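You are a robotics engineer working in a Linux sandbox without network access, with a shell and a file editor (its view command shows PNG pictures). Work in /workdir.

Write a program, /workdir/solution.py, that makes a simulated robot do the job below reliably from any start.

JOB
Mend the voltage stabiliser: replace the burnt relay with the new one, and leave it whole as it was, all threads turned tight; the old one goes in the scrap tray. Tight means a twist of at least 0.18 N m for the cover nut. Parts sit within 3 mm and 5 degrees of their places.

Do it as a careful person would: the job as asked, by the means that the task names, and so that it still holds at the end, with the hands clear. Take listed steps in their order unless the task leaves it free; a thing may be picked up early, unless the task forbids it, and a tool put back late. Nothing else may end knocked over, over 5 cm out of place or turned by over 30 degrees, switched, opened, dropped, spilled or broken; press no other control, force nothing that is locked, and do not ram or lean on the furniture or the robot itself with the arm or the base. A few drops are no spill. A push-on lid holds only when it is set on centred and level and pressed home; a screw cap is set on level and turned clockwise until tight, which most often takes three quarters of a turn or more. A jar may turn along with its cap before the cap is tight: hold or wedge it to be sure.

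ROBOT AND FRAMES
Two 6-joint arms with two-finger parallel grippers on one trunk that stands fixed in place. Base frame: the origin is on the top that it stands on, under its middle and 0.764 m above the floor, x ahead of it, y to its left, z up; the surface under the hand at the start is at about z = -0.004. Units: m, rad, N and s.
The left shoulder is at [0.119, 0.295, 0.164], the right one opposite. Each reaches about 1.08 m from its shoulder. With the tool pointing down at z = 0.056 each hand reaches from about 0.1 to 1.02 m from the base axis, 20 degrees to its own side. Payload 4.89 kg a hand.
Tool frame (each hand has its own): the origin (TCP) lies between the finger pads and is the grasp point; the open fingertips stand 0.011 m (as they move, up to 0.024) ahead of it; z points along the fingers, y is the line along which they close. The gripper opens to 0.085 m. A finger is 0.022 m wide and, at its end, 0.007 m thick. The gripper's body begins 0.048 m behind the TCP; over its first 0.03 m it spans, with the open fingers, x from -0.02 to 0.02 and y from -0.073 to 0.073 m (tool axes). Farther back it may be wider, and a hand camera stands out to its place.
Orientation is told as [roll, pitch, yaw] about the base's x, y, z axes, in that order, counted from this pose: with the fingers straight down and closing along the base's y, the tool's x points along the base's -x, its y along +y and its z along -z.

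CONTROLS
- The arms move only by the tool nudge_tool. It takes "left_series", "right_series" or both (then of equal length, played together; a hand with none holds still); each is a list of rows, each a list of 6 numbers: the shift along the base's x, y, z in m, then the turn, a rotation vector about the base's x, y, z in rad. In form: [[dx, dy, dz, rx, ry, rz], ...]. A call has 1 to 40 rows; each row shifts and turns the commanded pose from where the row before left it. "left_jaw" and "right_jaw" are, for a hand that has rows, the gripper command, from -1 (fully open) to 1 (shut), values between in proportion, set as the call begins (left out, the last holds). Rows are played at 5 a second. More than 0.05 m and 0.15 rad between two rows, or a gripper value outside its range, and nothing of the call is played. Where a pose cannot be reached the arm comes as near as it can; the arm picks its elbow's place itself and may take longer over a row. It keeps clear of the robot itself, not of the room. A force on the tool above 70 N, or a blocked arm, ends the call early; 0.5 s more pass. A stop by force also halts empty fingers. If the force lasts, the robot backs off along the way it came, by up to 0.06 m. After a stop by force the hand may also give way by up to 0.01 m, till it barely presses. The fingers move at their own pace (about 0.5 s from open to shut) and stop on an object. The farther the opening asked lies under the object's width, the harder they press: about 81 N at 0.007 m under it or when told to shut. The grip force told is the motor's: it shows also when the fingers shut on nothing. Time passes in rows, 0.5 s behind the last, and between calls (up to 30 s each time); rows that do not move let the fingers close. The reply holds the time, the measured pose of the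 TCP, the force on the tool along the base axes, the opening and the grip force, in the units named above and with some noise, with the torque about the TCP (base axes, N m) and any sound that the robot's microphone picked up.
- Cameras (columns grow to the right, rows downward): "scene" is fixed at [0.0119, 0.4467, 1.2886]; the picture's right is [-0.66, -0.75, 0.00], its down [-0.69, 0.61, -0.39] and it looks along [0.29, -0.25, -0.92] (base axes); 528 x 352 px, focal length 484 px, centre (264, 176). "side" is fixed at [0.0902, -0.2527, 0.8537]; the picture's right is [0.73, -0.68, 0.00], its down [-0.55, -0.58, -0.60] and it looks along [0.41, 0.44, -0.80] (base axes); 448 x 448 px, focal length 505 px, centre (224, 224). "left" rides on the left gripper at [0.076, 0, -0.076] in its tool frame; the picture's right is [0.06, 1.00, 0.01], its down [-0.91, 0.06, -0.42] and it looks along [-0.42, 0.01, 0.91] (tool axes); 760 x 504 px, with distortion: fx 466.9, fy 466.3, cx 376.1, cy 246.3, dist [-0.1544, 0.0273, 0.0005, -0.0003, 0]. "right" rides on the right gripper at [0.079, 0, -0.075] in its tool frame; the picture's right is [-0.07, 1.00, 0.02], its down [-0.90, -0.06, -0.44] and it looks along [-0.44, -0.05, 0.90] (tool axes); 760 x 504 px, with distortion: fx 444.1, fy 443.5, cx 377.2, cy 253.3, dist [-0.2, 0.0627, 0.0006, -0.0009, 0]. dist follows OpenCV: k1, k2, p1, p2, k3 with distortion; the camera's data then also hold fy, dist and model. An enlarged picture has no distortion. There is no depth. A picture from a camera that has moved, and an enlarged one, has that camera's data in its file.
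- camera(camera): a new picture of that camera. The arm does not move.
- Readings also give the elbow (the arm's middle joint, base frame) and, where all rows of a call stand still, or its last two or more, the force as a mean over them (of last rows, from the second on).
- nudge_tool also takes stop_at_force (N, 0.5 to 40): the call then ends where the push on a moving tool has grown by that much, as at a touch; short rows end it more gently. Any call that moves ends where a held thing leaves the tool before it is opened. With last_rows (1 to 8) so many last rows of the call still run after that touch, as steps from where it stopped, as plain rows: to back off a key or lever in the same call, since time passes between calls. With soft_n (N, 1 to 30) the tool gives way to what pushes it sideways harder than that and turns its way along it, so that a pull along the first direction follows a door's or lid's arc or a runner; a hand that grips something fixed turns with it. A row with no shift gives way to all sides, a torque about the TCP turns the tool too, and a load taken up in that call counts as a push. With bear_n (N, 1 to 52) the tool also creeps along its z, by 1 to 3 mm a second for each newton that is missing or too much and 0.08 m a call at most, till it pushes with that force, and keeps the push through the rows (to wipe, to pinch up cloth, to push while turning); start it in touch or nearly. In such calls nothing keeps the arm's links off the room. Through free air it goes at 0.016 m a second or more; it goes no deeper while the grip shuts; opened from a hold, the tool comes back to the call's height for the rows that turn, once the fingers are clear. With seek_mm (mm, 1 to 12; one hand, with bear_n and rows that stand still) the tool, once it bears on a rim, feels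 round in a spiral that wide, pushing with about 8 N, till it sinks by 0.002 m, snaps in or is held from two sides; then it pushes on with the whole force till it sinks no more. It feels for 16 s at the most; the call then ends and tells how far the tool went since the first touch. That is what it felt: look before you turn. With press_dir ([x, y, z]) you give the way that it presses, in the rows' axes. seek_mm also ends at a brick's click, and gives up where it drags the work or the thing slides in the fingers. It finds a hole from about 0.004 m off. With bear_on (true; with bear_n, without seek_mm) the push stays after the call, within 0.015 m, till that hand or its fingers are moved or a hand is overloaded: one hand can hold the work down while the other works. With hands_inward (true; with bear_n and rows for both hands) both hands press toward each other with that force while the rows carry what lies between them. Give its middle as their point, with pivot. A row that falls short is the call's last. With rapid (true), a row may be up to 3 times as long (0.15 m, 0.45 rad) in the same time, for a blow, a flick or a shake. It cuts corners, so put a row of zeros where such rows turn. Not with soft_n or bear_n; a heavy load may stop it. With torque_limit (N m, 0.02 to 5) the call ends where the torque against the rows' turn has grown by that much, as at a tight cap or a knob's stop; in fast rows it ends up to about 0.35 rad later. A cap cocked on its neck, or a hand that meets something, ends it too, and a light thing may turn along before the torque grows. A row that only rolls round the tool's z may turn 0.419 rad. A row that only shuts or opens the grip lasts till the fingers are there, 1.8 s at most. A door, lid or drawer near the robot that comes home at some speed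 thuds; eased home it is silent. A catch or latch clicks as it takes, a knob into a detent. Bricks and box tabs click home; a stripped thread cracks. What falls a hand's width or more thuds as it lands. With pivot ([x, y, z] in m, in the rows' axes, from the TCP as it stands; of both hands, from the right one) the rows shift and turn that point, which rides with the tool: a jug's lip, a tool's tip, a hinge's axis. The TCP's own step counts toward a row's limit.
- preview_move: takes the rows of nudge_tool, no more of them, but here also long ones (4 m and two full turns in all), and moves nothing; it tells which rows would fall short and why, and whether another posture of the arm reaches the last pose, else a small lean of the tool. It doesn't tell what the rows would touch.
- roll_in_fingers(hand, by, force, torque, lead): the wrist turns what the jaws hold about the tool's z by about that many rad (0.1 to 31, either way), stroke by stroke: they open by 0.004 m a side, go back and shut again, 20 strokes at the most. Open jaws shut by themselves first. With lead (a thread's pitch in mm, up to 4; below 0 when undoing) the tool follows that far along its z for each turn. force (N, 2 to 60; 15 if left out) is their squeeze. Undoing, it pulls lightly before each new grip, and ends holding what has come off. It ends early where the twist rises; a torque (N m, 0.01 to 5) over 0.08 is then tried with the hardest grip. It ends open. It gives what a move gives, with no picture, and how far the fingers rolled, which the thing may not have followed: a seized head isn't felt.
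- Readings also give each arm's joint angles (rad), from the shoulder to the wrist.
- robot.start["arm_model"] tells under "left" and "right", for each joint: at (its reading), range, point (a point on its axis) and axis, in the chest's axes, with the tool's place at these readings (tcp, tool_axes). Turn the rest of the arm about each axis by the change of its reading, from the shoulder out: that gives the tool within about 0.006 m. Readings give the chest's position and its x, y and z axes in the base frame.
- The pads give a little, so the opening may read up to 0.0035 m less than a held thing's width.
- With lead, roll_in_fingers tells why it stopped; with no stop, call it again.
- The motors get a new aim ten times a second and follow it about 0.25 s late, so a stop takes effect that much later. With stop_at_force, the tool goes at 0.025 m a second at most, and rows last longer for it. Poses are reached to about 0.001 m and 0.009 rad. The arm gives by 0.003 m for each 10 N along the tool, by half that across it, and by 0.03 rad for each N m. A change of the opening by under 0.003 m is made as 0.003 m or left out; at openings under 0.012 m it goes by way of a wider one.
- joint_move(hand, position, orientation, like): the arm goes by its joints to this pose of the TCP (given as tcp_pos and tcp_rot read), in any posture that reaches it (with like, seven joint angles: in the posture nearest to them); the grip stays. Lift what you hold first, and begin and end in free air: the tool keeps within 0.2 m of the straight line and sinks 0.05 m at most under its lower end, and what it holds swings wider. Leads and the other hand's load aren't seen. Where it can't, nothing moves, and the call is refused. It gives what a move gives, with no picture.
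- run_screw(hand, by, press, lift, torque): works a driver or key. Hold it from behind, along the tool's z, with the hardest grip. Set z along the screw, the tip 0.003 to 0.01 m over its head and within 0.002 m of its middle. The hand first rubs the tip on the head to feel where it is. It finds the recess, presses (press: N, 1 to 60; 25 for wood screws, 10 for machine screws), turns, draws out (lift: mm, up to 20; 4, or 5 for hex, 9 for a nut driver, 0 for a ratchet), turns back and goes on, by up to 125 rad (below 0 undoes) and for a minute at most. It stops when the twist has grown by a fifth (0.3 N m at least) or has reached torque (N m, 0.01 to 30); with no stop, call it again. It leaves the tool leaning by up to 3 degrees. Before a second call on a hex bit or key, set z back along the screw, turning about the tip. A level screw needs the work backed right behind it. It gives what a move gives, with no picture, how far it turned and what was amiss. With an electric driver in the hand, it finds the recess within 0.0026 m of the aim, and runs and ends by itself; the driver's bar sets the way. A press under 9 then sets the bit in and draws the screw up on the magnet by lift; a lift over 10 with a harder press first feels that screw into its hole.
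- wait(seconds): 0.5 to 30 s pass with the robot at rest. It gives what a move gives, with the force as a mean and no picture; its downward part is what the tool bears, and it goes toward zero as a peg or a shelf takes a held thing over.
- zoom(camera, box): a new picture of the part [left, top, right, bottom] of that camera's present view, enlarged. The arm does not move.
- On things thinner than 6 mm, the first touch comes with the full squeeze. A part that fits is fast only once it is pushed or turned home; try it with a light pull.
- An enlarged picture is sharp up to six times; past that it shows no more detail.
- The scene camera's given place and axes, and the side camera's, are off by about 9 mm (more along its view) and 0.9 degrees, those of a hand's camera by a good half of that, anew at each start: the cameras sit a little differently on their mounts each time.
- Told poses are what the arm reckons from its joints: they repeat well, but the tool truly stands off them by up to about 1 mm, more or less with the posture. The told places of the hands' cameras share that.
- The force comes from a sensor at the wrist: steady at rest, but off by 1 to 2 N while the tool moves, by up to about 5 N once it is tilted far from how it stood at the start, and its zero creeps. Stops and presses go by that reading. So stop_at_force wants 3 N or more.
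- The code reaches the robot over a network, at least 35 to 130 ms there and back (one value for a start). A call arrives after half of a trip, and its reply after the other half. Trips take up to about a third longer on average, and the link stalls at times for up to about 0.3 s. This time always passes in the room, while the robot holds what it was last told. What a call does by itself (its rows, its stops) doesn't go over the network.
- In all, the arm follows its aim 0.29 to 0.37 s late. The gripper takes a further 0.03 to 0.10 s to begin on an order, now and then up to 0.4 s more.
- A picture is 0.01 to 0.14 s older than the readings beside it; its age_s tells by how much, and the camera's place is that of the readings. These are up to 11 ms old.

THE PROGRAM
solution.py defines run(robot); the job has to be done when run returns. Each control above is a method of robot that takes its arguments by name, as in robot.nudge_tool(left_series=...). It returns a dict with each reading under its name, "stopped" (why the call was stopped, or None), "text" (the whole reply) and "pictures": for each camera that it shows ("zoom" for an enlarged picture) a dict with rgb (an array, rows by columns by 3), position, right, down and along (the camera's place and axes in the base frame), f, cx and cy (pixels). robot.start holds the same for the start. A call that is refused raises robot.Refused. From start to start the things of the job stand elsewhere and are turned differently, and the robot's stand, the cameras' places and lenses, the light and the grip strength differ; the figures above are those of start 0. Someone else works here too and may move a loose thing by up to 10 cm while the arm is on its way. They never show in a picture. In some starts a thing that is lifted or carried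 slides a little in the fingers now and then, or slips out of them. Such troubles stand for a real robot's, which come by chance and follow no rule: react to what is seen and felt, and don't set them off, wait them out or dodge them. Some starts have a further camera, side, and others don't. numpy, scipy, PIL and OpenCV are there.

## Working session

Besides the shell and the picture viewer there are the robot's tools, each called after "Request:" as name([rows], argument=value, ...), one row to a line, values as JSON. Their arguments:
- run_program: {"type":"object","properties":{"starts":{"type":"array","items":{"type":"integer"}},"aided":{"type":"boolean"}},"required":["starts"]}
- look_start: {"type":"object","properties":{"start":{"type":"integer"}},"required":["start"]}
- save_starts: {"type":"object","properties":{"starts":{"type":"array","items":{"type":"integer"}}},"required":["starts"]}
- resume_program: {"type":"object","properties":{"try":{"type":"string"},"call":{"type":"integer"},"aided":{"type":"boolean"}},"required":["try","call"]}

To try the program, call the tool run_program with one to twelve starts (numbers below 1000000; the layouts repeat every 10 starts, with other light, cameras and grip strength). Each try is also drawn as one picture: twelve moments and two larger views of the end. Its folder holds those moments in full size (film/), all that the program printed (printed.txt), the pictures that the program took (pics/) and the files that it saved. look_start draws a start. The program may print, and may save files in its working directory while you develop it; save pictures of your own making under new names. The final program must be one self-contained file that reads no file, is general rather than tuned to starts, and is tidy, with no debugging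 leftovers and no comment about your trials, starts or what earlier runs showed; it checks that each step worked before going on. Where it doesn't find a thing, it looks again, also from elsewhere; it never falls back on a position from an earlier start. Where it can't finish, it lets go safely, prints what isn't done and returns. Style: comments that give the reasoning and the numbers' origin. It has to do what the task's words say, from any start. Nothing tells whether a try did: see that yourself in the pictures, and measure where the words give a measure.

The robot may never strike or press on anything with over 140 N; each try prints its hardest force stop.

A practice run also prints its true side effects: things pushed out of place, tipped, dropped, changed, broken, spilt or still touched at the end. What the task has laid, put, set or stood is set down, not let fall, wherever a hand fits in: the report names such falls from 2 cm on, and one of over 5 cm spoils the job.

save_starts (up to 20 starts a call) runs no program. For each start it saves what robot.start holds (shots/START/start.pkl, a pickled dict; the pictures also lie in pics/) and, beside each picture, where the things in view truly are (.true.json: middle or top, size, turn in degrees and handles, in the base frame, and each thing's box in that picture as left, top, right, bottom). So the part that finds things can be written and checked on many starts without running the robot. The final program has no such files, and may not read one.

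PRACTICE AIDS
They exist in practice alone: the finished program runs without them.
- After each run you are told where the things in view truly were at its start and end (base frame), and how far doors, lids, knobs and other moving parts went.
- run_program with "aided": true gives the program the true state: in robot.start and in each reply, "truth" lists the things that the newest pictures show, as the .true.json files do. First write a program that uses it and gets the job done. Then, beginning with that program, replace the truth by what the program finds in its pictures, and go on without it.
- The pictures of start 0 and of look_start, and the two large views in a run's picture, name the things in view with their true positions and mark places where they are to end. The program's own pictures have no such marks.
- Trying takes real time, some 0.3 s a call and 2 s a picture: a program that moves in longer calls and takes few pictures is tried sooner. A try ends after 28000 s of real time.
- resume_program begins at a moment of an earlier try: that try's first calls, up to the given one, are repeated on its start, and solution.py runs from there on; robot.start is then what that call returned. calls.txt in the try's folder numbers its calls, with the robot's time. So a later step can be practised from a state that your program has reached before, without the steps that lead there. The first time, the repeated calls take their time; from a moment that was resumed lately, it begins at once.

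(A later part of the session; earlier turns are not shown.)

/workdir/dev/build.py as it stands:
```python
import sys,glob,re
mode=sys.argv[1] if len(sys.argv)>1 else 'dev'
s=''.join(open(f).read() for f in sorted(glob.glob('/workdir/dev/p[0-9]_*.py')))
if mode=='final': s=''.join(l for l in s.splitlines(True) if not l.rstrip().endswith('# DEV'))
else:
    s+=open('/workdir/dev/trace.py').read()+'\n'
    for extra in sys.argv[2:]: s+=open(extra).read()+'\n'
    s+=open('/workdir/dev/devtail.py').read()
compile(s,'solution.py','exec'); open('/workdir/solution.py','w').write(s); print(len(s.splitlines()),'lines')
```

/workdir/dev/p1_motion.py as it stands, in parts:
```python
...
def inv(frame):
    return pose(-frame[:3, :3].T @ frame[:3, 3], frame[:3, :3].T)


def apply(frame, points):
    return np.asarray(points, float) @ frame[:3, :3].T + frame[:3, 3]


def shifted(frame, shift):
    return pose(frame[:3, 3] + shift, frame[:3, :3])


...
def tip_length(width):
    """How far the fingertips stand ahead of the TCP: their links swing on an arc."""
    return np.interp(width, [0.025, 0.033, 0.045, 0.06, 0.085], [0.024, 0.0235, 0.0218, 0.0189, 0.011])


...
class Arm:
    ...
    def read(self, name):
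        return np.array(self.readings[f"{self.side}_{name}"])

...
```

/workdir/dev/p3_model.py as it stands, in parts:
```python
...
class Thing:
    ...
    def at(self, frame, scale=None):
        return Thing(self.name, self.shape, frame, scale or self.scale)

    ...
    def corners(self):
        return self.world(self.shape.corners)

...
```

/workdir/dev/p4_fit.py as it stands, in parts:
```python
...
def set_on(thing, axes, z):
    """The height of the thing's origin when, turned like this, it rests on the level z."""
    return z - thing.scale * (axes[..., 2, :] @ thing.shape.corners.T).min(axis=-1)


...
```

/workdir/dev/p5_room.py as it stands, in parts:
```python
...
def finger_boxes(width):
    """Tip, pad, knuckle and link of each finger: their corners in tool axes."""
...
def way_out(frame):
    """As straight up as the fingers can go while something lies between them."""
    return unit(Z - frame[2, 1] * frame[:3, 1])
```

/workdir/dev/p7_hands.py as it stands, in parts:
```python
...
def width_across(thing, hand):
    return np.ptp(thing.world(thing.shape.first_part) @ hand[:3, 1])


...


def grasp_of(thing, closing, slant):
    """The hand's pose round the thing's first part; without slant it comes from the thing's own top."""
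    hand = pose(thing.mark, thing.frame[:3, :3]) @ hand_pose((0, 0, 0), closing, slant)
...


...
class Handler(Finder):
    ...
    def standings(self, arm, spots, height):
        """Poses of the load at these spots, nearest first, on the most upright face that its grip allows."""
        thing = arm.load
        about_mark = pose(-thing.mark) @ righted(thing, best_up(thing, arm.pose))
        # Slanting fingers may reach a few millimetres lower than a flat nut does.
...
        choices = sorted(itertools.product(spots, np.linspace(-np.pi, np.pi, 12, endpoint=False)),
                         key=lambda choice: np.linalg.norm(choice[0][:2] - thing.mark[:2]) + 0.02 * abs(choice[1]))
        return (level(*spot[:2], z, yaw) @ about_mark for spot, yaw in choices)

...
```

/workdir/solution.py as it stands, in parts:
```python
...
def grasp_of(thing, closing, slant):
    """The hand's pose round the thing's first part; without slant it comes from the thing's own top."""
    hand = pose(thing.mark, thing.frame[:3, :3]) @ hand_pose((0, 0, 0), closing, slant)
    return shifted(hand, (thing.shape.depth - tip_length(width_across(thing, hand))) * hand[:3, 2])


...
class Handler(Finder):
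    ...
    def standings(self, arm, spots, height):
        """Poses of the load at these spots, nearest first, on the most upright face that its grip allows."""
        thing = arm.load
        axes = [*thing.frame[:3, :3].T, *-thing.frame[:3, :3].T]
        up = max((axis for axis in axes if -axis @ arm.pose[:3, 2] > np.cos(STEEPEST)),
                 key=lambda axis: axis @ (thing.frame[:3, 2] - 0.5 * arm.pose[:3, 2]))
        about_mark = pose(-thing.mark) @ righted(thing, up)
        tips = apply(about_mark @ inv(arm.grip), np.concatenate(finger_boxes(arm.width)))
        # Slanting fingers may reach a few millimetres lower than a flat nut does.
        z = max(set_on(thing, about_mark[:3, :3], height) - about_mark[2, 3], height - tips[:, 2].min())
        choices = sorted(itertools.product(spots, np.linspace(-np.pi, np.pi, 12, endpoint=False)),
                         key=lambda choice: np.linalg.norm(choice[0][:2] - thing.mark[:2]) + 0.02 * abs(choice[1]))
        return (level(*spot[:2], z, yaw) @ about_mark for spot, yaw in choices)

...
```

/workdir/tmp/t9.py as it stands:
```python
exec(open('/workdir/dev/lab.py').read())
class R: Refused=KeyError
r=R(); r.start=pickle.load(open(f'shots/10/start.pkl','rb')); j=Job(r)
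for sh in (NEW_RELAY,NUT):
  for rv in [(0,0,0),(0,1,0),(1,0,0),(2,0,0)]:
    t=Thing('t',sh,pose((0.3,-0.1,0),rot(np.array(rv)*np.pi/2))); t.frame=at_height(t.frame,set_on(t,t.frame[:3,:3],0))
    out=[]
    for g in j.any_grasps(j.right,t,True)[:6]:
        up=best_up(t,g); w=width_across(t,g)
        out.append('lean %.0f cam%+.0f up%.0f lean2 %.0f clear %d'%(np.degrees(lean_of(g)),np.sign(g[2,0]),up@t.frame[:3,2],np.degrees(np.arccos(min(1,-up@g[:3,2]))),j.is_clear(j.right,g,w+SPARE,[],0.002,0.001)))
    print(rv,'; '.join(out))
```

```bash
cd /workdir && python - <<'E'
p='dev/p7_hands.py'; s=open(p).read()
s=s.replace('''    return shifted(hand, (thing.shape.depth - tip_length(width_across(thing, hand))) * hand[:3, 2])
''','''    width = width_across(thing, hand)
    hand = shifted(hand, (thing.shape.depth - tip_length(width)) * hand[:3, 2])
    # Slanting fingertips grip a little higher, to stay off what the thing lies on.
    too_low = thing.corners[:, 2].min() + 0.001 - lowest_tip(hand, width)
    return shifted(hand, np.clip(too_low, 0, 0.003) * way_out(hand))
''')
s=s.replace('''def grasp_of(''','''def lowest_tip(hand, width):
    return apply(hand, np.concatenate(finger_boxes(width)))[:, 2].min()


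def grasp_of(''')
s=s.replace('''        tips = apply(about_mark @ inv(arm.grip), np.concatenate(finger_boxes(arm.width)))
''','')
s=s.replace('''        z = max(set_on(thing, about_mark[:3, :3], height) - about_mark[2, 3], height - tips[:, 2].min())
''','''        z = height - min(thing.at(about_mark).corners[:, 2].min(), lowest_tip(about_mark @ inv(arm.grip), arm.width))
''')
open(p,'w').write(s)
E
python tmp/t9.py | cut -c1-230; python dev/build.py
```

```text
(0, 0, 0) lean 0 cam+0 up1 lean2 0 clear 1; lean 0 cam+0 up1 lean2 0 clear 1; lean 0 cam+0 up1 lean2 0 clear 1; lean 0 cam+0 up1 lean2 0 clear 1; lean 20 cam+1 up1 lean2 20 clear 1; lean 20 cam-1 up1 lean2 20 clear 1
(0, 1, 0) lean 45 cam+1 up1 lean2 45 clear 1; lean 55 cam+1 up1 lean2 35 clear 1; lean 45 cam-1 up1 lean2 45 clear 1; lean 35 cam-1 up1 lean2 55 clear 1; lean 55 cam-1 up1 lean2 35 clear 0; lean 0 cam+0 up0 lean2 0 clear 1
(1, 0, 0) lean 45 cam+1 up1 lean2 45 clear 0; lean 45 cam-1 up1 lean2 45 clear 0; lean 35 cam-1 up1 lean2 55 clear 1; lean 55 cam+1 up1 lean2 35 clear 0; lean 55 cam-1 up1 lean2 35 clear 0; lean 0 cam+1 up0 lean2 0 clear 1
(2, 0, 0) lean 45 cam+1 up0 lean2 45 clear 1; lean 45 cam+1 up0 lean2 45 clear 1; lean 45 cam-1 up0 lean2 45 clear 1; lean 45 cam-1 up0 lean2 45 clear 0; lean 45 cam+1 up0 lean2 45 clear 0; lean 35 cam-1 up0 lean2 55 clear 1
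(0, 0, 0) lean 0 cam+0 up1 lean2 0 clear 1; lean 0 cam+0 up1 lean2 0 clear 1; lean 0 cam+0 up1 lean2 0 clear 1; lean 0 cam+0 up1 lean2 0 clear 1; lean 0 cam+0 up1 lean2 0 clear 1; lean 0 cam+0 up1 lean2 0 clear 1
(0, 1, 0) lean 55 cam+1 up1 lean2 35 clear 1; lean 45 cam-1 up1 lean2 45 clear 1; lean 35 cam-1 up1 lean2 55 clear 1; lean 55 cam-1 up1 lean2 35 clear 0; lean 52 cam-1 up1 lean2 45 clear 0; lean 52 cam-1 up1 lean2 45 clear 0
(1, 0, 0) lean 45 cam-1 up1 lean2 45 clear 0; lean 35 cam-1 up1 lean2 55 clear 1; lean 55 cam+1 up1 lean2 35 clear 0; lean 55 cam-1 up1 lean2 35 clear 0; lean 52 cam-1 up1 lean2 45 clear 0; lean 52 cam-1 up1 lean2 45 clear 0
(2, 0, 0) lean 45 cam+1 up0 lean2 45 clear 1; lean 45 cam+1 up0 lean2 45 clear 1; lean 45 cam-1 up0 lean2 45 clear 1; lean 45 cam-1 up0 lean2 45 clear 0; lean 45 cam+1 up0 lean2 45 clear 0; lean 35 cam-1 up0 lean2 55 clear 1
1589 lines
```

Request:
run_program(starts=[0,5,6], aided=true)

```text
start 0: the program ran to its end; ended at 820 s after 422 calls; force stops 0; side effects: none; picture: runs/018_start0/film.png
truly, at the start (base frame, m): stabiliser chassis middle [0.413, 0.147, 0.042], turned -110.0 degrees; stabiliser cover middle [0.412, 0.147, 0.052], turned -110.0 degrees; new relay middle [0.314, -0.081, 0.009], turned -75.0 degrees; cover nut middle [0.451, 0.133, 0.084], turned -110.0 degrees; scrap top [0.364, 0.345, 0.0], turned -91.0 degrees; stabiliser leaflet middle [0.688, 0.032, 0.128], turned -90.0 degrees; scrap tray middle [0.364, 0.345, 0.01], turned -91.0 degrees; white lamp wire middle [0.777, 0.795, 0.206]
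truly, at the end (base frame, m): stabiliser chassis middle [0.413, 0.147, 0.042], turned -110.0 degrees; stabiliser cover middle [0.226, 0.138, 0.045], turned -110.0 degrees; new relay middle [0.462, -0.173, 0.017], turned -96.0 degrees; cover nut middle [0.521, 0.081, 0.004], turned 72.0 degrees; burnt relay middle [0.364, 0.346, 0.021], turned -111.0 degrees; scrap top [0.364, 0.345, 0.0], turned -91.0 degrees; white lamp wire middle [0.777, 0.795, 0.206]; scrap tray middle [0.364, 0.345, 0.01], turned -91.0 degrees
Beginning afresh: the new relay is no longer where it was. | Beginning afresh: the burnt relay didn't come out. | Beginning afresh: the burnt relay didn't come out. | Beginning afresh: the camera couldn't get a view. | Beginning afresh: the camera couldn't get a view. | Not done: put the burnt relay in the scrap tray; plug the new relay in; put the cover on; screw the nut tight.

start 5: the program ran to its end; ended at 442 s after 286 calls; force stops 0; side effects: none; picture: runs/018_start5/film.png
truly, at the start (base frame, m): stabiliser chassis middle [0.307, 0.16, 0.036], turned -71.0 degrees; stabiliser cover middle [0.307, 0.16, 0.046], turned -71.0 degrees; new relay middle [0.278, -0.096, 0.004], turned -49.0 degrees; cover nut middle [0.345, 0.172, 0.078], turned -154.0 degrees; scrap top [0.213, 0.376, -0.005], turned -70.0 degrees; stabiliser leaflet middle [0.521, 0.196, 0.123], turned -68.0 degrees; scrap tray middle [0.213, 0.376, 0.005], turned -70.0 degrees; white lamp wire middle [0.572, 0.853, 0.201]
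truly, at the end (base frame, m): stabiliser chassis middle [0.307, 0.16, 0.036], turned -71.0 degrees; stabiliser cover middle [0.307, 0.16, 0.046], turned -71.0 degrees; new relay middle [0.224, -0.123, 0.004], turned -45.0 degrees; cover nut middle [0.345, 0.172, 0.078], turned -154.0 degrees; scrap top [0.213, 0.376, -0.005], turned -70.0 degrees; white lamp wire middle [0.572, 0.853, 0.201]
Not done: stand the new relay up; take the nut off; take the cover off; put the burnt relay in the scrap tray;

start 6: the program ran to its end; ended at 235 s after 451 calls; force stops 0; side effects: none; picture: runs/018_start6/film.png
truly, at the start (base frame, m): stabiliser chassis middle [0.313, 0.0, 0.039], turned -64.0 degrees; stabiliser cover middle [0.313, 0.0, 0.049], turned -64.0 degrees; new relay middle [0.187, -0.133, 0.007], turned -95.0 degrees; cover nut middle [0.348, 0.018, 0.08], turned -64.0 degrees; scrap top [0.326, 0.288, -0.002], turned -101.0 degrees; stabiliser leaflet middle [0.531, -0.105, 0.127], turned -106.0 degrees; white lamp wire middle [0.843, 0.596, 0.205]; scrap tray middle [0.326, 0.288, 0.009], turned -101.0 degrees
truly, at the end (base frame, m): stabiliser chassis middle [0.313, 0.0, 0.039], turned -64.0 degrees; stabiliser cover middle [0.313, 0.0, 0.049], turned -64.0 degrees; new relay middle [0.22, -0.201, 0.015], turned -64.0 degrees; cover nut middle [0.348, 0.018, 0.08], turned -64.0 degrees; scrap top [0.326, 0.288, -0.002], turned -101.0 degrees; stabiliser leaflet middle [0.531, -0.105, 0.127], turned -106.0 degrees
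Beginning afresh: the camera couldn't get a view. | Beginning afresh: the camera couldn't get a view. | Beginning afresh: the camera couldn't get a view. | Beginning afresh: the camera couldn't get a view. | Beginning afresh: the camera couldn't get a view. | Not done: stand the new relay up; take the nut off; take the cover off; put the burnt relay in the scrap tray;
```

```bash
cd /workdir && cat > dev/tr.sh <<'E'
#!/bin/bash
# tr.sh RUN  : the trace without the plain calls
grep -v '^#' runs/$1/trace.txt | uniq | cut -c1-${2:-170}
E
chmod +x dev/tr.sh; for s in 0 5 6; do echo "--- $s"; dev/tr.sh 018_start$s | head -70; done
```

```text
--- 0
   calibration [    0.   2748.9 -2440.2     5.5     8.4     5.     -3.7] 0.79 [721, 361, 163, 60, 15, 12, 686, 339, 134, 56, 34, 706, 293, 126, 79, 639, 278, 166, 709, 44
   box 0.77 1.004854385074957 @[409 139  52] tilt 0 ERR [-3.2 -8.5  0. ] yaw -0.3 truetilt 0
   tray 0.62 @[362 338  11] tilt 0 ERR [-2.3 -6.6  1.3] yaw 1.0 truetilt 0
   calibration [-3.   7.3  3.7  6.4 10.6 -1.5 -4.2] 0.94 [176, 207, 185, 99, 238, 248, 154, 58, 97, 260, 330, 327, 207, 311, 310]
   box 0.67 1.0046670415628718 @[410 146  52] tilt 0 ERR [-1.9 -0.9 -0.5] yaw -0.0 truetilt 0
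   tray 0.62 @[362 345  11] tilt 0 ERR [-1.5 -0.   0.8] yaw 1.6 truetilt 0
== done: find the things 55.7
   refit new relay 0.62 140 @[314 -81   9] tilt 90 ERR [0.3 0.3 0.2] yaw 1.0 truetilt 90
   glance new relay 0.01 -32 @[311 -80   9] tilt 90 ERR [-61.  -41.1   0.2] yaw -7.5 truetilt 90
Beginning afresh: the new relay is no longer where it was.
      at stand_new_relay_up:1282 > stand_aside:1232 > take:1081 > grip:1069 > glance:994
   refit new relay 0.00 -81 @[321 -78  18] tilt 0 ERR [-50.9 -39.    8.6] yaw -1.6 truetilt 90
   searched new relay 0.62 131 @[372 -38   9] tilt 90 ERR [0.1 0.8 0.2] yaw 0.6 truetilt 90
   refit new relay 0.61 134 @[372 -39   9] tilt 90 ERR [0.1 0.2 0.2] yaw 0.3 truetilt 90
   glance new relay 0.55 37 @[372 -38   9] tilt 90 ERR [-0.5  0.7  0.2] yaw -0.1 truetilt 90
   grip new relay 0.76 47 @[ 459 -185   38] tilt 90 ERR [-0.5  1.5 -0.8] yaw -17.9 truetilt 90 was @[ 458 -186   39] tilt 90 ERR [-0.6  0.4  0.2] yaw -17.9 truetilt 90
   refit new relay 0.65 154 @[ 459 -186    9] tilt 90 ERR [ 0.2 -0.1  0.2] yaw 0.2 truetilt 90
   glance new relay 0.83 59 @[ 459 -186    9] tilt 90 ERR [-0.2  0.3  0.2] yaw 0.1 truetilt 90
   grip new relay 0.14 -11 @[ 458 -196   55] tilt 5 ERR [ -3.  -20.2  17.5] yaw -0.1 truetilt 7 was @[ 460 -179   47] tilt 0 ERR [-1.2 -3.5 10.3] yaw -0.1 truetilt 7
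   refit new relay 0.60 81 @[ 461 -173   18] tilt 0 ERR [-0.7  0.2  0.6] yaw 0.2 truetilt 0
== done: stand the new relay up 206.7
   refit cover 0.73 214 @[412 147  51] tilt 0 ERR [ 0.3 -0.4 -0.5] yaw 0.1 truetilt 0
   refit nut 0.77 78 @[451 133  84] tilt 0 ERR [-0.4 -0.2  0.1] yaw 3.1 truetilt 0
   glance nut 0.89 34 @[450 133  84] tilt 0 ERR [-0.7 -0.2  0.1] yaw 2.0 truetilt 0
   grip nut 0.61 15 @[517  82  32] tilt 7 ERR [-4.1  1.9 -2.6] yaw -58.7 truetilt 0 was @[520  80  35] tilt 0 ERR [-1.2 -0.1 -0.1] yaw -58.9 truetilt 0
   refit nut 0.68 88 @[521  81   4] tilt 0 ERR [ 0.  -0.4  0.1] yaw -59.7 truetilt 0
== done: take the nut off 381.2
   refit cover 0.73 226 @[413 145  52] tilt 0 ERR [ 0.2 -0.6 -0.3] yaw -0.0 truetilt 0
   glance cover 0.75 52 @[413 146  52] tilt 0 ERR [-0.2 -0.4 -0.3] yaw -0.1 truetilt 0
   grip cover 0.64 23 @[226 138 299] tilt 1 ERR [ 0.1 -0.2 -0.9] yaw -0.3 truetilt 0 was @[226 138 299] tilt 0 ERR [ 0.  -0.4 -0.5] yaw -0.3 truetilt 0
   refit cover 0.75 236 @[226 138  45] tilt 0 ERR [ 0.4 -0.   0.1] yaw 0.2 truetilt 0
== done: take the cover off 453.6
   tray 0.73 @[364 345  11] tilt 0 ERR [0.  0.2 0.8] yaw 0.5 truetilt 0
   refit chassis 0.76 438 @[413 146  41] tilt 0 ERR [-0.2 -0.8 -0.5] yaw 0.1 truetilt 0
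Beginning afresh: the burnt relay didn't come out.
      at scrap_old_relay:1449 > pull_old_relay:1433
   tray 0.73 @[363 344  11] tilt 0 ERR [-0.8 -0.7  0.8] yaw -0.0 truetilt 0
   refit chassis 0.74 425 @[413 146  42] tilt 0 ERR [-0.1 -0.8 -0.3] yaw 0.1 truetilt 0
Beginning afresh: the burnt relay didn't come out.
      at scrap_old_relay:1449 > pull_old_relay:1433
   tray 0.74 @[364 345  11] tilt 0 ERR [-0.3  0.3  0.8] yaw -0.7 truetilt 0
   refit chassis 0.74 423 @[413 146  41] tilt 0 ERR [-0.1 -0.8 -0.5] yaw 0.2 truetilt 0
   refit burnt relay 0.50 50 @[363 346  21] tilt 0 ERR [-1.1  0.2 -0.1] yaw 1.4 truetilt 0
Beginning afresh: the camera couldn't get a view.
      at scrap_old_relay:1442 > look_round:949 > look_at:944
   refit burnt relay 0.56 67 @[363 346  21] tilt 0 ERR [-0.8 -0.1  0.1] yaw 0.6 truetilt 0
Beginning afresh: the camera couldn't get a view.
      at scrap_old_relay:1442 > look_round:949 > look_at:944
   refit burnt relay 0.54 64 @[363 346  21] tilt 0 ERR [-0.9 -0.   0.2] yaw 0.5 truetilt 0
Beginning afresh: the camera couldn't get a view.
      at scrap_old_relay:1442 > look_round:949 > look_at:944
   refit burnt relay 0.57 69 @[363 346  21] tilt 0 ERR [-0.8  0.   0. ] yaw 0.8 truetilt 0
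Beginning afresh: the camera couldn't get a view.
      at scrap_old_relay:1442 > look_round:949 > look_at:944
   refit burnt relay 0.56 66 @[363 346  21] tilt 0 ERR [-0.7  0.1  0.3] yaw 0.4 truetilt 0
Beginning afresh: the camera couldn't get a view.
      at scrap_old_relay:1442 > look_round:949 > look_at:944
   refit burnt relay 0.55 66 @[363 346  21] tilt 0 ERR [-0.9  0.   0.1] yaw 0.5 truetilt 0
Beginning afresh: the camera couldn't get a view.
      at scrap_old_relay:1442 > look_round:949 > look_at:944
Not done: put the burnt relay in the scrap tray; plug the new relay in; put the cover on; screw the nut tight.
cpu 48.342260853
--- 5
   calibration [   0.  7345.3 3071.2   -7.7    0.6   -3.3  -12.8] 0.81 [387, 181, 108, 30, 3, 1, 497, 265, 131, 25, 9, 603, 345, 140, 70, 775, 386, 219, 726, 437, 777]
   box 0.85 0.9815441748489376 @[304 160  42] tilt 0 ERR [-2.8  0.3 -4.2] yaw -0.3 truetilt 0
   tray 0.64 @[209 380   2] tilt 0 ERR [-3.8  3.8 -2.8] yaw -0.7 truetilt 0
   calibration [-3.4  0.8 -2.8 -7.9  0.4 -1.6 -9.3] 0.97 [106, 175, 146, 64, 137, 215, 145, 45, 80, 324, 255, 312, 220, 334, 326]
   box 0.85 0.9798864478203843 @[308 159  45] tilt 0 ERR [ 1.1 -0.6 -0.8] yaw -0.4 truetilt 0
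   tray 0.64 @[214 378   6] tilt 0 ERR [0.7 1.6 0.7] yaw -1.7 truetilt 0
== done: find the things 52.4
   refit new relay 0.01 -77 @[276 -92  10] tilt 7 ERR [-83.2 -25.7   6.3] yaw 89.6 truetilt 90
   searched new relay 0.75 116 @[360 -66   3] tilt 91 ERR [ 0.7 -0.4 -0.5] yaw -0.5 truetilt 90
   refit new relay 0.74 186 @[359 -66   4] tilt 90 ERR [ 0.2 -0.4 -0.2] yaw -0.2 truetilt 90
   glance new relay 0.71 52 @[360 -67   4] tilt 90 ERR [ 0.6 -0.6 -0.2] yaw -0.4 truetilt 90
   grip new relay 0.73 34 @[ 224 -125   33] tilt 86 ERR [ 0.2 -0.6 -0.7] yaw -24.3 truetilt 90 was @[ 224 -124   33] tilt 90 ERR [-0.4  0.1 -0.6] yaw -24.3 truetilt 90
   refit new relay 0.66 156 @[ 224 -124    4] tilt 90 ERR [-0.2 -0.2 -0.2] yaw 0.1 truetilt 90
   glance new relay 0.73 54 @[ 224 -124    4] tilt 90 ERR [-0.  -0.2 -0.2] yaw -0.3 truetilt 90
   grip new relay 0.72 35 @[ 225 -125   34] tilt 86 ERR [ 0.2 -0.4 -0.7] yaw -73.6 truetilt 90 was @[ 225 -125   35] tilt 90 ERR [ 0.1 -0.3 -0.3] yaw -73.6 truetilt 90
   refit new relay 0.71 179 @[ 225 -125    4] tilt 90 ERR [-0.4 -0.2 -0.2] yaw 0.6 truetilt 90
   glance new relay 0.73 55 @[ 225 -125    4] tilt 90 ERR [-0.1 -0.4 -0.2] yaw 0.2 truetilt 90
   grip new relay 0.76 37 @[ 224 -124   34] tilt 86 ERR [ 0.  -0.1 -0.9] yaw -89.4 truetilt 90 was @[ 224 -124   34] tilt 90 ERR [-0.2  0.2 -0.9] yaw -89.4 truetilt 90
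   refit new relay 0.69 169 @[ 223 -124    4] tilt 90 ERR [ 0.4  0.1 -0.2] yaw -0.0 truetilt 90
   glance new relay 0.73 55 @[ 224 -124    4] tilt 90 ERR [ 0.8 -0.1 -0.2] yaw -0.5 truetilt 90
   grip new relay 0.75 36 @[ 223 -124   35] tilt 86 ERR [ 0.3  0.  -0.3] yaw -77.8 truetilt 90 was @[ 223 -123   35] tilt 90 ERR [-0.5  0.8 -0.4] yaw -77.8 truetilt 90
   refit new relay 0.71 178 @[ 223 -123    4] tilt 90 ERR [ 0.  -0.3 -0.2] yaw 0.5 truetilt 90
   glance new relay 0.72 54 @[ 224 -124    4] tilt 90 ERR [ 0.6 -0.7 -0.2] yaw 0.2 truetilt 90
   grip new relay 0.77 39 @[ 225 -126   34] tilt 86 ERR [ 0.8 -0.8 -0.8] yaw -88.4 truetilt 90 was @[ 224 -125   35] tilt 90 ERR [ 0.4 -0.4 -0.2] yaw -88.4 truetilt 90
   refit new relay 0.71 176 @[ 225 -125    4] tilt 90 ERR [-0.3 -0.1 -0.2] yaw -0.5 truetilt 90
   glance new relay 0.73 56 @[ 225 -125    4] tilt 90 ERR [-0.2 -0.3 -0.2] yaw -0.5 truetilt 90
   grip new relay 0.71 32 @[ 225 -124   33] tilt 86 ERR [ 1.1 -0.5 -0.8] yaw -88.4 truetilt 90 was @[ 225 -123   33] tilt 90 ERR [ 0.7 -0.1 -0.6] yaw -88.4 truetilt 90
   refit new relay 0.72 179 @[ 224 -123    4] tilt 90 ERR [ 0.3 -0.5 -0.2] yaw 0.5 truetilt 90
   glance new relay 0.73 56 @[ 225 -124    4] tilt 90 ERR [ 0.7 -0.7 -0.2] yaw 0.3 truetilt 90
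   grip new relay 0.75 35 @[ 225 -123   33] tilt 86 ERR [ 1.  -0.2 -0.8] yaw 88.5 truetilt 90 was @[ 225 -123   33] tilt 90 ERR [ 0.6  0.2 -0.5] yaw 88.5 truetilt 90
   refit new relay 0.69 168 @[ 225 -124    4] tilt 90 ERR [ 0.5 -0.5 -0.2] yaw 0.7 truetilt 90
   glance new relay 0.73 55 @[ 225 -124    4] tilt 90 ERR [ 0.6 -0.8 -0.2] yaw 0.4 truetilt 90
   grip new relay 0.71 33 @[ 226 -124   33] tilt 86 ERR [ 0.5 -1.1 -0.8] yaw 88.6 truetilt 90 was @[ 224 -123   33] tilt 90 ERR [-0.7  0.1 -0.8] yaw 88.6 truetilt 90
   refit new relay 0.70 172 @[ 225 -123    4] tilt 90 ERR [-0.3 -0.2 -0.2] yaw 0.2 truetilt 90
   glance new relay 0.73 56 @[ 225 -123    4] tilt 90 ERR [-0.  -0.4 -0.2] yaw -0.2 truetilt 90
   grip new relay 0.77 37 @[ 225 -123   33] tilt 86 ERR [ 0.6 -0.3 -0.8] yaw -89.7 truetilt 90 was @[ 224 -123   33] tilt 90 ERR [ 0.5 -0.2 -0.9] yaw -89.7 truetilt 90
Not done: stand the new relay up; take the nut off; take the cover off; put the burnt relay in the scrap tray; plug the new relay in; put the cover on; screw the nut tigh
cpu 36.753303661
--- 6
   calibration [    0.  -1171.8   763.8    -7.2    -8.4    -2.8     1.4] 0.84 [783, 423, 191, 83, 33, 16, 559, 286, 118, 43, 20, 427, 187, 68, 26, 373, 131, 44, 361, 129,
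   box 0.83 0.9737432516832366 @[315  -2  56] tilt 0 ERR [ 2.  -2.   6.6] yaw 0.1 truetilt 0
   tray 0.73 @[329 288  16] tilt 0 ERR [ 2.5 -0.2  7.4] yaw -0.2 truetilt 0
   calibration [ 1.8 -1.2  7.8 -7.2 -8.1 -4.7 -5.8] 0.96 [167, 120, 151, 175, 162, 46, 98, 122, 92, 206, 303, 260, 320, 274, 462]
   box 0.84 0.9727817431781157 @[313   0  48] tilt 0 ERR [ 0.3 -0.2 -0.7] yaw 0.1 truetilt 0
   tray 0.73 @[327 289   9] tilt 0 ERR [0.8 1.5 0.2] yaw -0.5 truetilt 0
== done: find the things 72.0
   refit new relay 0.79 179 @[ 187 -133    7] tilt 90 ERR [-0.4 -0.2  0.1] yaw 0.4 truetilt 90
   glance new relay 0.62 47 @[ 187 -133    7] tilt 90 ERR [-0.5  0.2  0.1] yaw 0.4 truetilt 90
   grip new relay 0.78 49 @[ 222 -204   35] tilt 90 ERR [-0.   0.8 -1.5] yaw -49.1 truetilt 90 was @[ 222 -205   36] tilt 90 ERR [ 0.4 -0.2 -0.9] yaw -49.1 truetilt 90
   refit new relay 0.78 179 @[ 223 -205    7] tilt 90 ERR [-0.2 -0.2  0.1] yaw 0.5 truetilt 90
   glance new relay 0.87 63 @[ 223 -205    7] tilt 90 ERR [-0.4 -0.3  0.1] yaw 0.5 truetilt 90
   grip new relay 0.87 56 @[ 220 -201   44] tilt 4 ERR [0.2 0.5 0.4] yaw -0.5 truetilt 0 was @[ 220 -201   45] tilt 0 ERR [0.3 0.3 0.5] yaw -0.5 truetilt 0
Beginning afresh: the camera couldn't get a view.
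      at stand_new_relay_up:1281 > look_over:1198 > locate:975 > look_round:949 > look_at:944
Beginning afresh: the camera couldn't get a view.
      at stand_new_relay_up:1281 > look_over:1198 > locate:975 > look_round:949 > look_at:944
Beginning afresh: the camera couldn't get a view.
      at stand_new_relay_up:1281 > look_over:1198 > locate:975 > look_round:949 > look_at:944
Beginning afresh: the camera couldn't get a view.
      at stand_new_relay_up:1281 > look_over:1198 > locate:975 > look_round:949 > look_at:944
Beginning afresh: the camera couldn't get a view.
      at stand_new_relay_up:1281 > look_over:1198 > locate:975 > look_round:949 > look_at:944
Beginning afresh: the camera couldn't get a view.
      at stand_new_relay_up:1281 > look_over:1198 > locate:975 > look_round:949 > look_at:944
Beginning afresh: the camera couldn't get a view.
      at stand_new_relay_up:1281 > look_over:1198 > locate:975 > look_round:949 > look_at:944
Not done: stand the new relay up; take the nut off; take the cover off; put the burnt relay in the scrap tray; plug the new relay in; put the cover on; screw the nut tigh
cpu 50.386605168
```

```bash
cd /workdir && awk '/done: take the cover off/,/refit burnt/' runs/018_start0/trace.txt | grep -v preview | cut -c1-215 | sed -n '8,36p;75,100p'
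```

```text
#251 t485 nudge r [0.4111, 0.2117, 0.1917] [0.002, -0.1, -0.614] F [-0.6, -0.2, 0.0] T [0.0, -0.13, 0.02] w 0.0853 0.0  
   refit chassis 0.76 438 @[413 146  41] tilt 0 ERR [-0.2 -0.8 -0.5] yaw 0.1 truetilt 0
#254 t488 nudge r [0.4111, 0.2116, 0.1918] [0.002, -0.1, -0.614] F [-0.6, -0.1, -0.1] T [-0.02, -0.11, 0.01] w 0.0853 0.0  
#255 t490 nudge r [0.4111, 0.2116, 0.1918] [0.002, -0.1, -0.614] F [-0.5, -0.2, -0.2] T [-0.01, -0.1, 0.01] w 0.0504 0.1 {'right_jaw': -0.176} 
#256 t494 nudge r [0.3734, 0.0757, 0.0991] [0.0, -0.52, 1.222] F [-1.1, 0.9, 0.3] T [-0.16, -0.16, -0.06] w 0.0504 0.1  
#257 t496 nudge r [0.3734, 0.0757, 0.0991] [0.0, -0.52, 1.222] F [-1.1, 0.9, 0.2] T [-0.17, -0.15, -0.06] w 0.0504 0.1  
#258 t499 nudge r [0.3735, 0.0759, 0.0439] [0.0, -0.52, 1.222] F [-0.9, 0.7, 0.9] T [-0.22, -0.1, -0.02] w 0.0504 0.0 {'stop_at_force': 6} 
#259 t501 nudge r [0.3734, 0.0758, 0.0387] [0.0, -0.52, 1.222] F [-0.9, 1.0, 1.1] T [-0.19, -0.13, -0.03] w 0.0504 0.1 {'stop_at_force': 4} stopped in row 6 (right hand): TOUCH
#260 t503 nudge r [0.3736, 0.0759, 0.0385] [0.0, -0.52, 1.222] F [-5.4, -7.8, 20.5] T [-0.35, 0.06, 0.02] w 0.0508 5.6  
#261 t505 nudge r [0.3739, 0.0758, 0.0388] [0.0, -0.522, 1.224] F [-5.3, -11.0, 30.0] T [-0.34, 0.1, 0.03] w 0.0493 6.8  
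#263 t507 nudge l [0.4503, 0.5799, 0.3607] [-0.005, 0.002, 0.0] F [-0.1, -0.1, 0.4] T [0.01, -0.03, 0.02] w 0.0 64.8  
#264 t508 nudge l [0.4501, 0.5798, 0.3609] [-0.005, 0.0, 0.0] F [-0.1, -0.1, 0.2] T [0.01, -0.02, 0.02] w 0.0511 0.0 {'left_jaw': -0.194} 
#265 t514 nudge l [0.3853, 0.1145, 0.1933] [0.0, -0.382, -1.92] F [-0.4, 0.7, 0.3] T [-0.07, -0.07, 0.07] w 0.0511 0.0  
#266 t520 nudge l [0.3858, 0.1139, 0.0595] [-0.002, -0.382, -1.92] F [-0.2, 0.1, 0.2] T [0.0, -0.03, 0.05] w 0.0511 0.0 {'stop_at_force': 6} 
#267 t522 nudge l [0.3851, 0.1142, 0.0596] [-0.006, -0.38, -1.918] F [-2.8, 3.1, 0.7] T [-0.06, -0.01, 0.04] w 0.0328 80.1 {'left_jaw': 1.0} 
#268 t528 nudge l [0.3861, 0.1144, 0.0878] [-0.004, -0.382, -1.918] F [-0.3, 0.1, -0.8] T [-0.03, -0.01, 0.03] w 0.0328 80.1  heard: pop
#269 t531 nudge l [0.3851, 0.1143, 0.0683] [-0.006, -0.382, -1.918] F [-0.8, 0.3, -1.5] T [-0.01, -0.07, 0.07] w 0.0328 80.8 {'stop_at_force': 4} stopped in row 12 (left hand): TOUCH
Beginning afresh: the burnt relay didn't come out.
      at scrap_old_relay:1449 > pull_old_relay:1433
#270 t532 nudge l [0.3852, 0.1144, 0.0695] [-0.006, -0.382, -1.918] F [-0.5, 0.3, 0.1] T [-0.01, -0.07, 0.06] w 0.0454 0.1 {'left_jaw': -0.054} 
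#271 t536 nudge l [0.387, 0.1141, 0.2041] [-0.002, -0.381, -1.918] F [-0.5, 0.3, -0.2] T [-0.04, -0.05, 0.04] w 0.0454 0.0  
#272 t538 nudge r [0.3737, 0.0763, 0.0687] [-0.002, -0.522, 1.223] F [-1.2, 0.7, -0.3] T [-0.12, -0.17, -0.09] w 0.0511 0.0  
#274 t543 nudge l [0.4517, 0.5799, 0.3597] [0.002, 0.007, -0.002] F [-0.1, 0.0, 0.3] T [-0.02, -0.04, 0.01] w 0.0454 0.1  
#276 t545 nudge r [0.3737, 0.0762, 0.0834] [-0.002, -0.522, 1.223] F [-1.3, 1.2, -0.4] T [-0.18, -0.19, -0.08] w 0.0511 0.2  
#277 t546 nudge r [0.3737, 0.0762, 0.0833] [-0.002, -0.522, 1.223] F [-1.4, 1.0, -0.4] T [-0.16, -0.22, -0.09] w 0.0853 0.0 {'right_jaw': -1.0} 
#278 t551 nudge r [0.4172, 0.3146, 0.2286] [0.003, -0.101, 2.847] F [-0.9, -0.8, -0.6] T [0.09, -0.16, -0.01] w 0.0853 0.1  
#281 t555 nudge r [0.3435, 0.2888, 0.2294] [0.0, -0.101, 1.447] F [-0.2, 0.3, -0.1] T [-0.07, -0.06, 0.01] w 0.0853 0.1  
#284 t560 nudge r [0.3914, 0.3473, 0.2355] [0.0, 0.248, -0.453] F [-1.1, -0.9, -0.5] T [0.09, -0.16, -0.05] w 0.0853 0.1  
   tray 0.73 @[363 344  11] tilt 0 ERR [-0.8 -0.7  0.8] yaw -0.0 truetilt 0
#341 t674 nudge r [0.3726, 0.0754, 0.0997] [0.002, -0.515, 1.225] F [-0.6, 1.1, 0.6] T [-0.21, -0.08, -0.01] w 0.0504 0.1  
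#342 t675 nudge r [0.3726, 0.0754, 0.0997] [0.002, -0.515, 1.225] F [-0.5, 1.1, 0.5] T [-0.21, -0.06, 0.0] w 0.0504 0.2  
#343 t678 nudge r [0.3726, 0.0753, 0.0446] [-0.002, -0.524, 1.227] F [-0.8, 0.5, 0.7] T [-0.17, -0.11, -0.01] w 0.0504 0.1 {'stop_at_force': 6} 
#344 t680 nudge r [0.3726, 0.0753, 0.0385] [0.0, -0.524, 1.227] F [-1.1, 1.3, 1.4] T [-0.19, -0.17, -0.07] w 0.0504 0.1 {'stop_at_force': 4} stopped in row 6 (right hand): TOUCH
#345 t682 nudge r [0.3725, 0.0756, 0.0384] [-0.002, -0.524, 1.229] F [-5.6, -7.7, 21.2] T [-0.37, 0.04, -0.03] w 0.0508 4.6  
#346 t684 nudge r [0.3726, 0.0754, 0.0386] [0.002, -0.527, 1.231] F [-7.1, -9.2, 28.9] T [-0.31, 0.15, -0.04] w 0.0493 7.1  
#347 t686 nudge r [0.3727, 0.0754, 0.0386] [0.002, -0.527, 1.231] F [-7.6, -9.1, 30.2] T [-0.34, 0.01, -0.08] w 0.0493 7.5  
#349 t687 nudge l [0.4497, 0.5801, 0.3602] [-0.007, 0.002, -0.007] F [0.1, -0.5, 0.0] T [0.08, 0.0, -0.02] w 0.0454 0.0  
#350 t689 nudge l [0.4496, 0.58, 0.3604] [-0.007, 0.002, -0.007] F [0.0, -0.7, 0.3] T [0.1, -0.01, -0.01] w 0.0511 0.0 {'left_jaw': -0.194} 
#351 t694 nudge l [0.3848, 0.1145, 0.1936] [-0.005, -0.379, -1.915] F [-0.1, 0.4, 0.1] T [-0.05, -0.02, 0.04] w 0.0511 0.1  
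#352 t700 nudge l [0.3851, 0.1142, 0.0589] [-0.005, -0.379, -1.915] F [0.0, 0.0, 0.6] T [0.02, 0.0, 0.02] w 0.0511 0.1 {'stop_at_force': 6} 
#353 t702 nudge l [0.3854, 0.1142, 0.0592] [-0.003, -0.379, -1.92] F [0.1, 0.0, 0.0] T [0.0, -0.02, 0.0] w 0.0328 80.7 {'left_jaw': 1.0} 
#354 t708 nudge l [0.385, 0.1144, 0.0879] [-0.003, -0.379, -1.92] F [-0.1, -0.1, -0.3] T [0.01, -0.02, 0.04] w 0.0328 80.2  
#355 t712 nudge l [0.3846, 0.1144, 0.2075] [-0.003, -0.379, -1.92] F [-0.4, -0.1, -0.6] T [0.02, -0.04, 0.02] w 0.0328 80.6  
#356 t713 nudge r [0.3732, 0.0782, 0.056] [-0.004, -0.522, 1.229] F [-1.5, 0.8, -0.2] T [-0.14, -0.22, -0.06] w 0.0511 0.1  
#358 t717 nudge l [0.3643, 0.3496, 0.087] [-0.003, -0.382, -1.925] F [-0.4, -0.1, 0.2] T [0.03, -0.07, 0.02] w 0.0328 80.8  
#359 t720 nudge l [0.3645, 0.3492, 0.0464] [-0.003, -0.382, -1.925] F [-0.1, 0.3, -0.2] T [-0.03, 0.0, 0.03] w 0.0328 80.6 {'stop_at_force': 6} 
#360 t723 nudge l [0.3644, 0.3493, 0.0314] [-0.002, -0.38, -1.923] F [-0.5, 0.1, 0.5] T [0.04, -0.13, 0.05] w 0.0328 80.7 {'stop_at_force': 4} stopped in row 9 (left hand): TOUCH
#361 t724 nudge l [0.3644, 0.3493, 0.0314] [-0.003, -0.38, -1.923] F [-0.5, 0.2, 0.2] T [-0.01, -0.1, 0.05] w 0.0511 0.1 {'left_jaw': -0.195} 
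#362 t727 nudge l [0.3645, 0.3494, 0.0911] [-0.003, -0.38, -1.923] F [-0.6, 0.3, -0.4] T [-0.07, -0.08, 0.05] w 0.0511 0.1  
#364 t732 nudge l [0.4489, 0.5795, 0.3597] [0.0, 0.002, 0.002] F [-0.1, -0.1, -0.1] T [0.04, -0.02, 0.0] w 0.0511 0.0  
#366 t733 nudge r [0.3732, 0.0784, 0.086] [-0.004, -0.522, 1.229] F [-1.2, 0.7, -0.5] T [-0.1, -0.19, -0.07] w 0.0511 0.2  
#367 t735 nudge r [0.3733, 0.0784, 0.0859] [-0.004, -0.522, 1.229] F [-1.2, 0.6, -0.3] T [-0.1, -0.19, -0.07] w 0.0853 0.1 {'right_jaw': -1.0} 
#368 t740 nudge r [0.3565, 0.3353, 0.1035] [0.003, -0.099, -2.937] F [-0.3, -0.7, -0.4] T [0.07, -0.07, 0.01] w 0.0853 0.0  
#371 t745 nudge r [0.3519, 0.3284, 0.1015] [-0.002, -0.396, 1.445] F [-0.9, 0.8, 0.0] T [-0.15, -0.15, -0.01] w 0.0853 0.1  
#374 t750 nudge r [0.4005, 0.3358, 0.095] [0.0, 0.25, -0.454] F [-0.8, -0.5, -0.2] T [0.02, -0.12, -0.03] w 0.0853 0.0  
```

```bash
cd /workdir && grep -n -B12 -m1 "Beginning afresh" runs/018_start6/trace.txt | cut -c1-250; grep -c preview runs/018_start6/trace.txt;  grep -v preview runs/018_start6/trace.txt | grep -B7 -m1 "Beginning afresh" | cut -c1-200
```

```text
124-#134 preview right hand would fall short: row 1 (row 1: the arm would meet the robot's body; short by 0.015 m and 0.0 rad; 
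125-#135 preview right hand would fall short: row 1, 2 (row 1: the arm would meet the robot's body; short by 0.015 m and 0.0 ra
126-#136 preview right hand would fall short: row 1 (row 1: the arm would meet the robot's body; short by 0.015 m and 0.0 rad; 
127-#137 preview right hand would fall short: row 1, 2, 3, 4, 5, 6, 7, 8, 9, 10, 11, 12 (row 1: the arm would meet the robot's 
128-#138 preview right hand would fall short: row 1, 14 (row 1: the arm would meet the robot's body; short by 0.015 m and 0.0 r
129-#139 preview right hand would fall short: row 1, 2, 3, 4, 5, 6, 7, 8 (row 1: the arm would meet the robot's body; short by 
130-#140 preview right hand would fall short: row 1 (row 1: the arm would meet the robot's body; short by 0.015 m and 0.0 rad; 
131-#141 preview right hand would fall short: row 1, 2 (row 1: the arm would meet the robot's body; short by 0.015 m and 0.0 ra
132-#142 preview right hand would fall short: row 1 (row 1: the arm would meet the robot's body; short by 0.015 m and 0.0 rad; 
133-#143 preview right hand would fall short: row 1, 2, 3, 4, 5, 6, 7, 8, 9, 10, 11, 12 (row 1: the arm would meet the robot's 
134-#144 preview right hand would fall short: row 1 (row 1: the arm would meet the robot's body; short by 0.015 m and 0.0 rad; 
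135-#145 preview right hand would fall short: row 1 (row 1: the arm would meet the robot's body; short by 0.015 m and 0.0 rad; 
136:Beginning afresh: the camera couldn't get a view.
376
#88 t149 nudge r [0.2155, -0.1921, 0.0483] [0.0, 0.784, 2.018] F [0.5, 1.6, -2.4] T [-0.35, -0.02, -0.04] w 0.0321 33.7  
#90 t154 nudge r [0.2253, -0.2112, 0.0596] [0.002, -0.785, 2.014] F [0.2, -3.2, 1.1] T [0.17, -0.03, -0.22] w 0.0321 32.9  
   grip new relay 0.87 56 @[ 220 -201   44] tilt 4 ERR [0.2 0.5 0.4] yaw -0.5 truetilt 0 was @[ 220 -201   45] tilt 0 ERR [0.3 0.3 0.5] yaw -0.5 truetilt 0
#92 t156 nudge r [0.2251, -0.211, 0.0349] [0.002, -0.785, 2.014] F [0.2, -3.3, 1.8] T [0.13, -0.06, -0.22] w 0.0321 33.7 {'stop_at_force': 6} 
#93 t158 nudge r [0.2253, -0.2112, 0.0308] [0.002, -0.785, 2.016] F [-0.6, -4.1, 2.5] T [0.26, -0.11, -0.31] w 0.0321 33.1 {'stop_at_force': 4} stopped in row 4 (right hand): TOUCH
#94 t159 nudge r [0.2253, -0.2112, 0.0308] [0.0, -0.785, 2.016] F [-0.2, -4.4, 1.8] T [0.27, -0.08, -0.29] w 0.0507 0.1 {'right_jaw': -0.179} 
#95 t160 nudge r [0.2253, -0.2111, 0.056] [0.0, -0.784, 2.014] F [-0.5, -3.9, 0.6] T [0.33, -0.06, -0.31] w 0.0507 0.0  right hand out of reach, approached as far as the arm can: row 3 (row 3: the arm
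Beginning afresh: the camera couldn't get a view.
```

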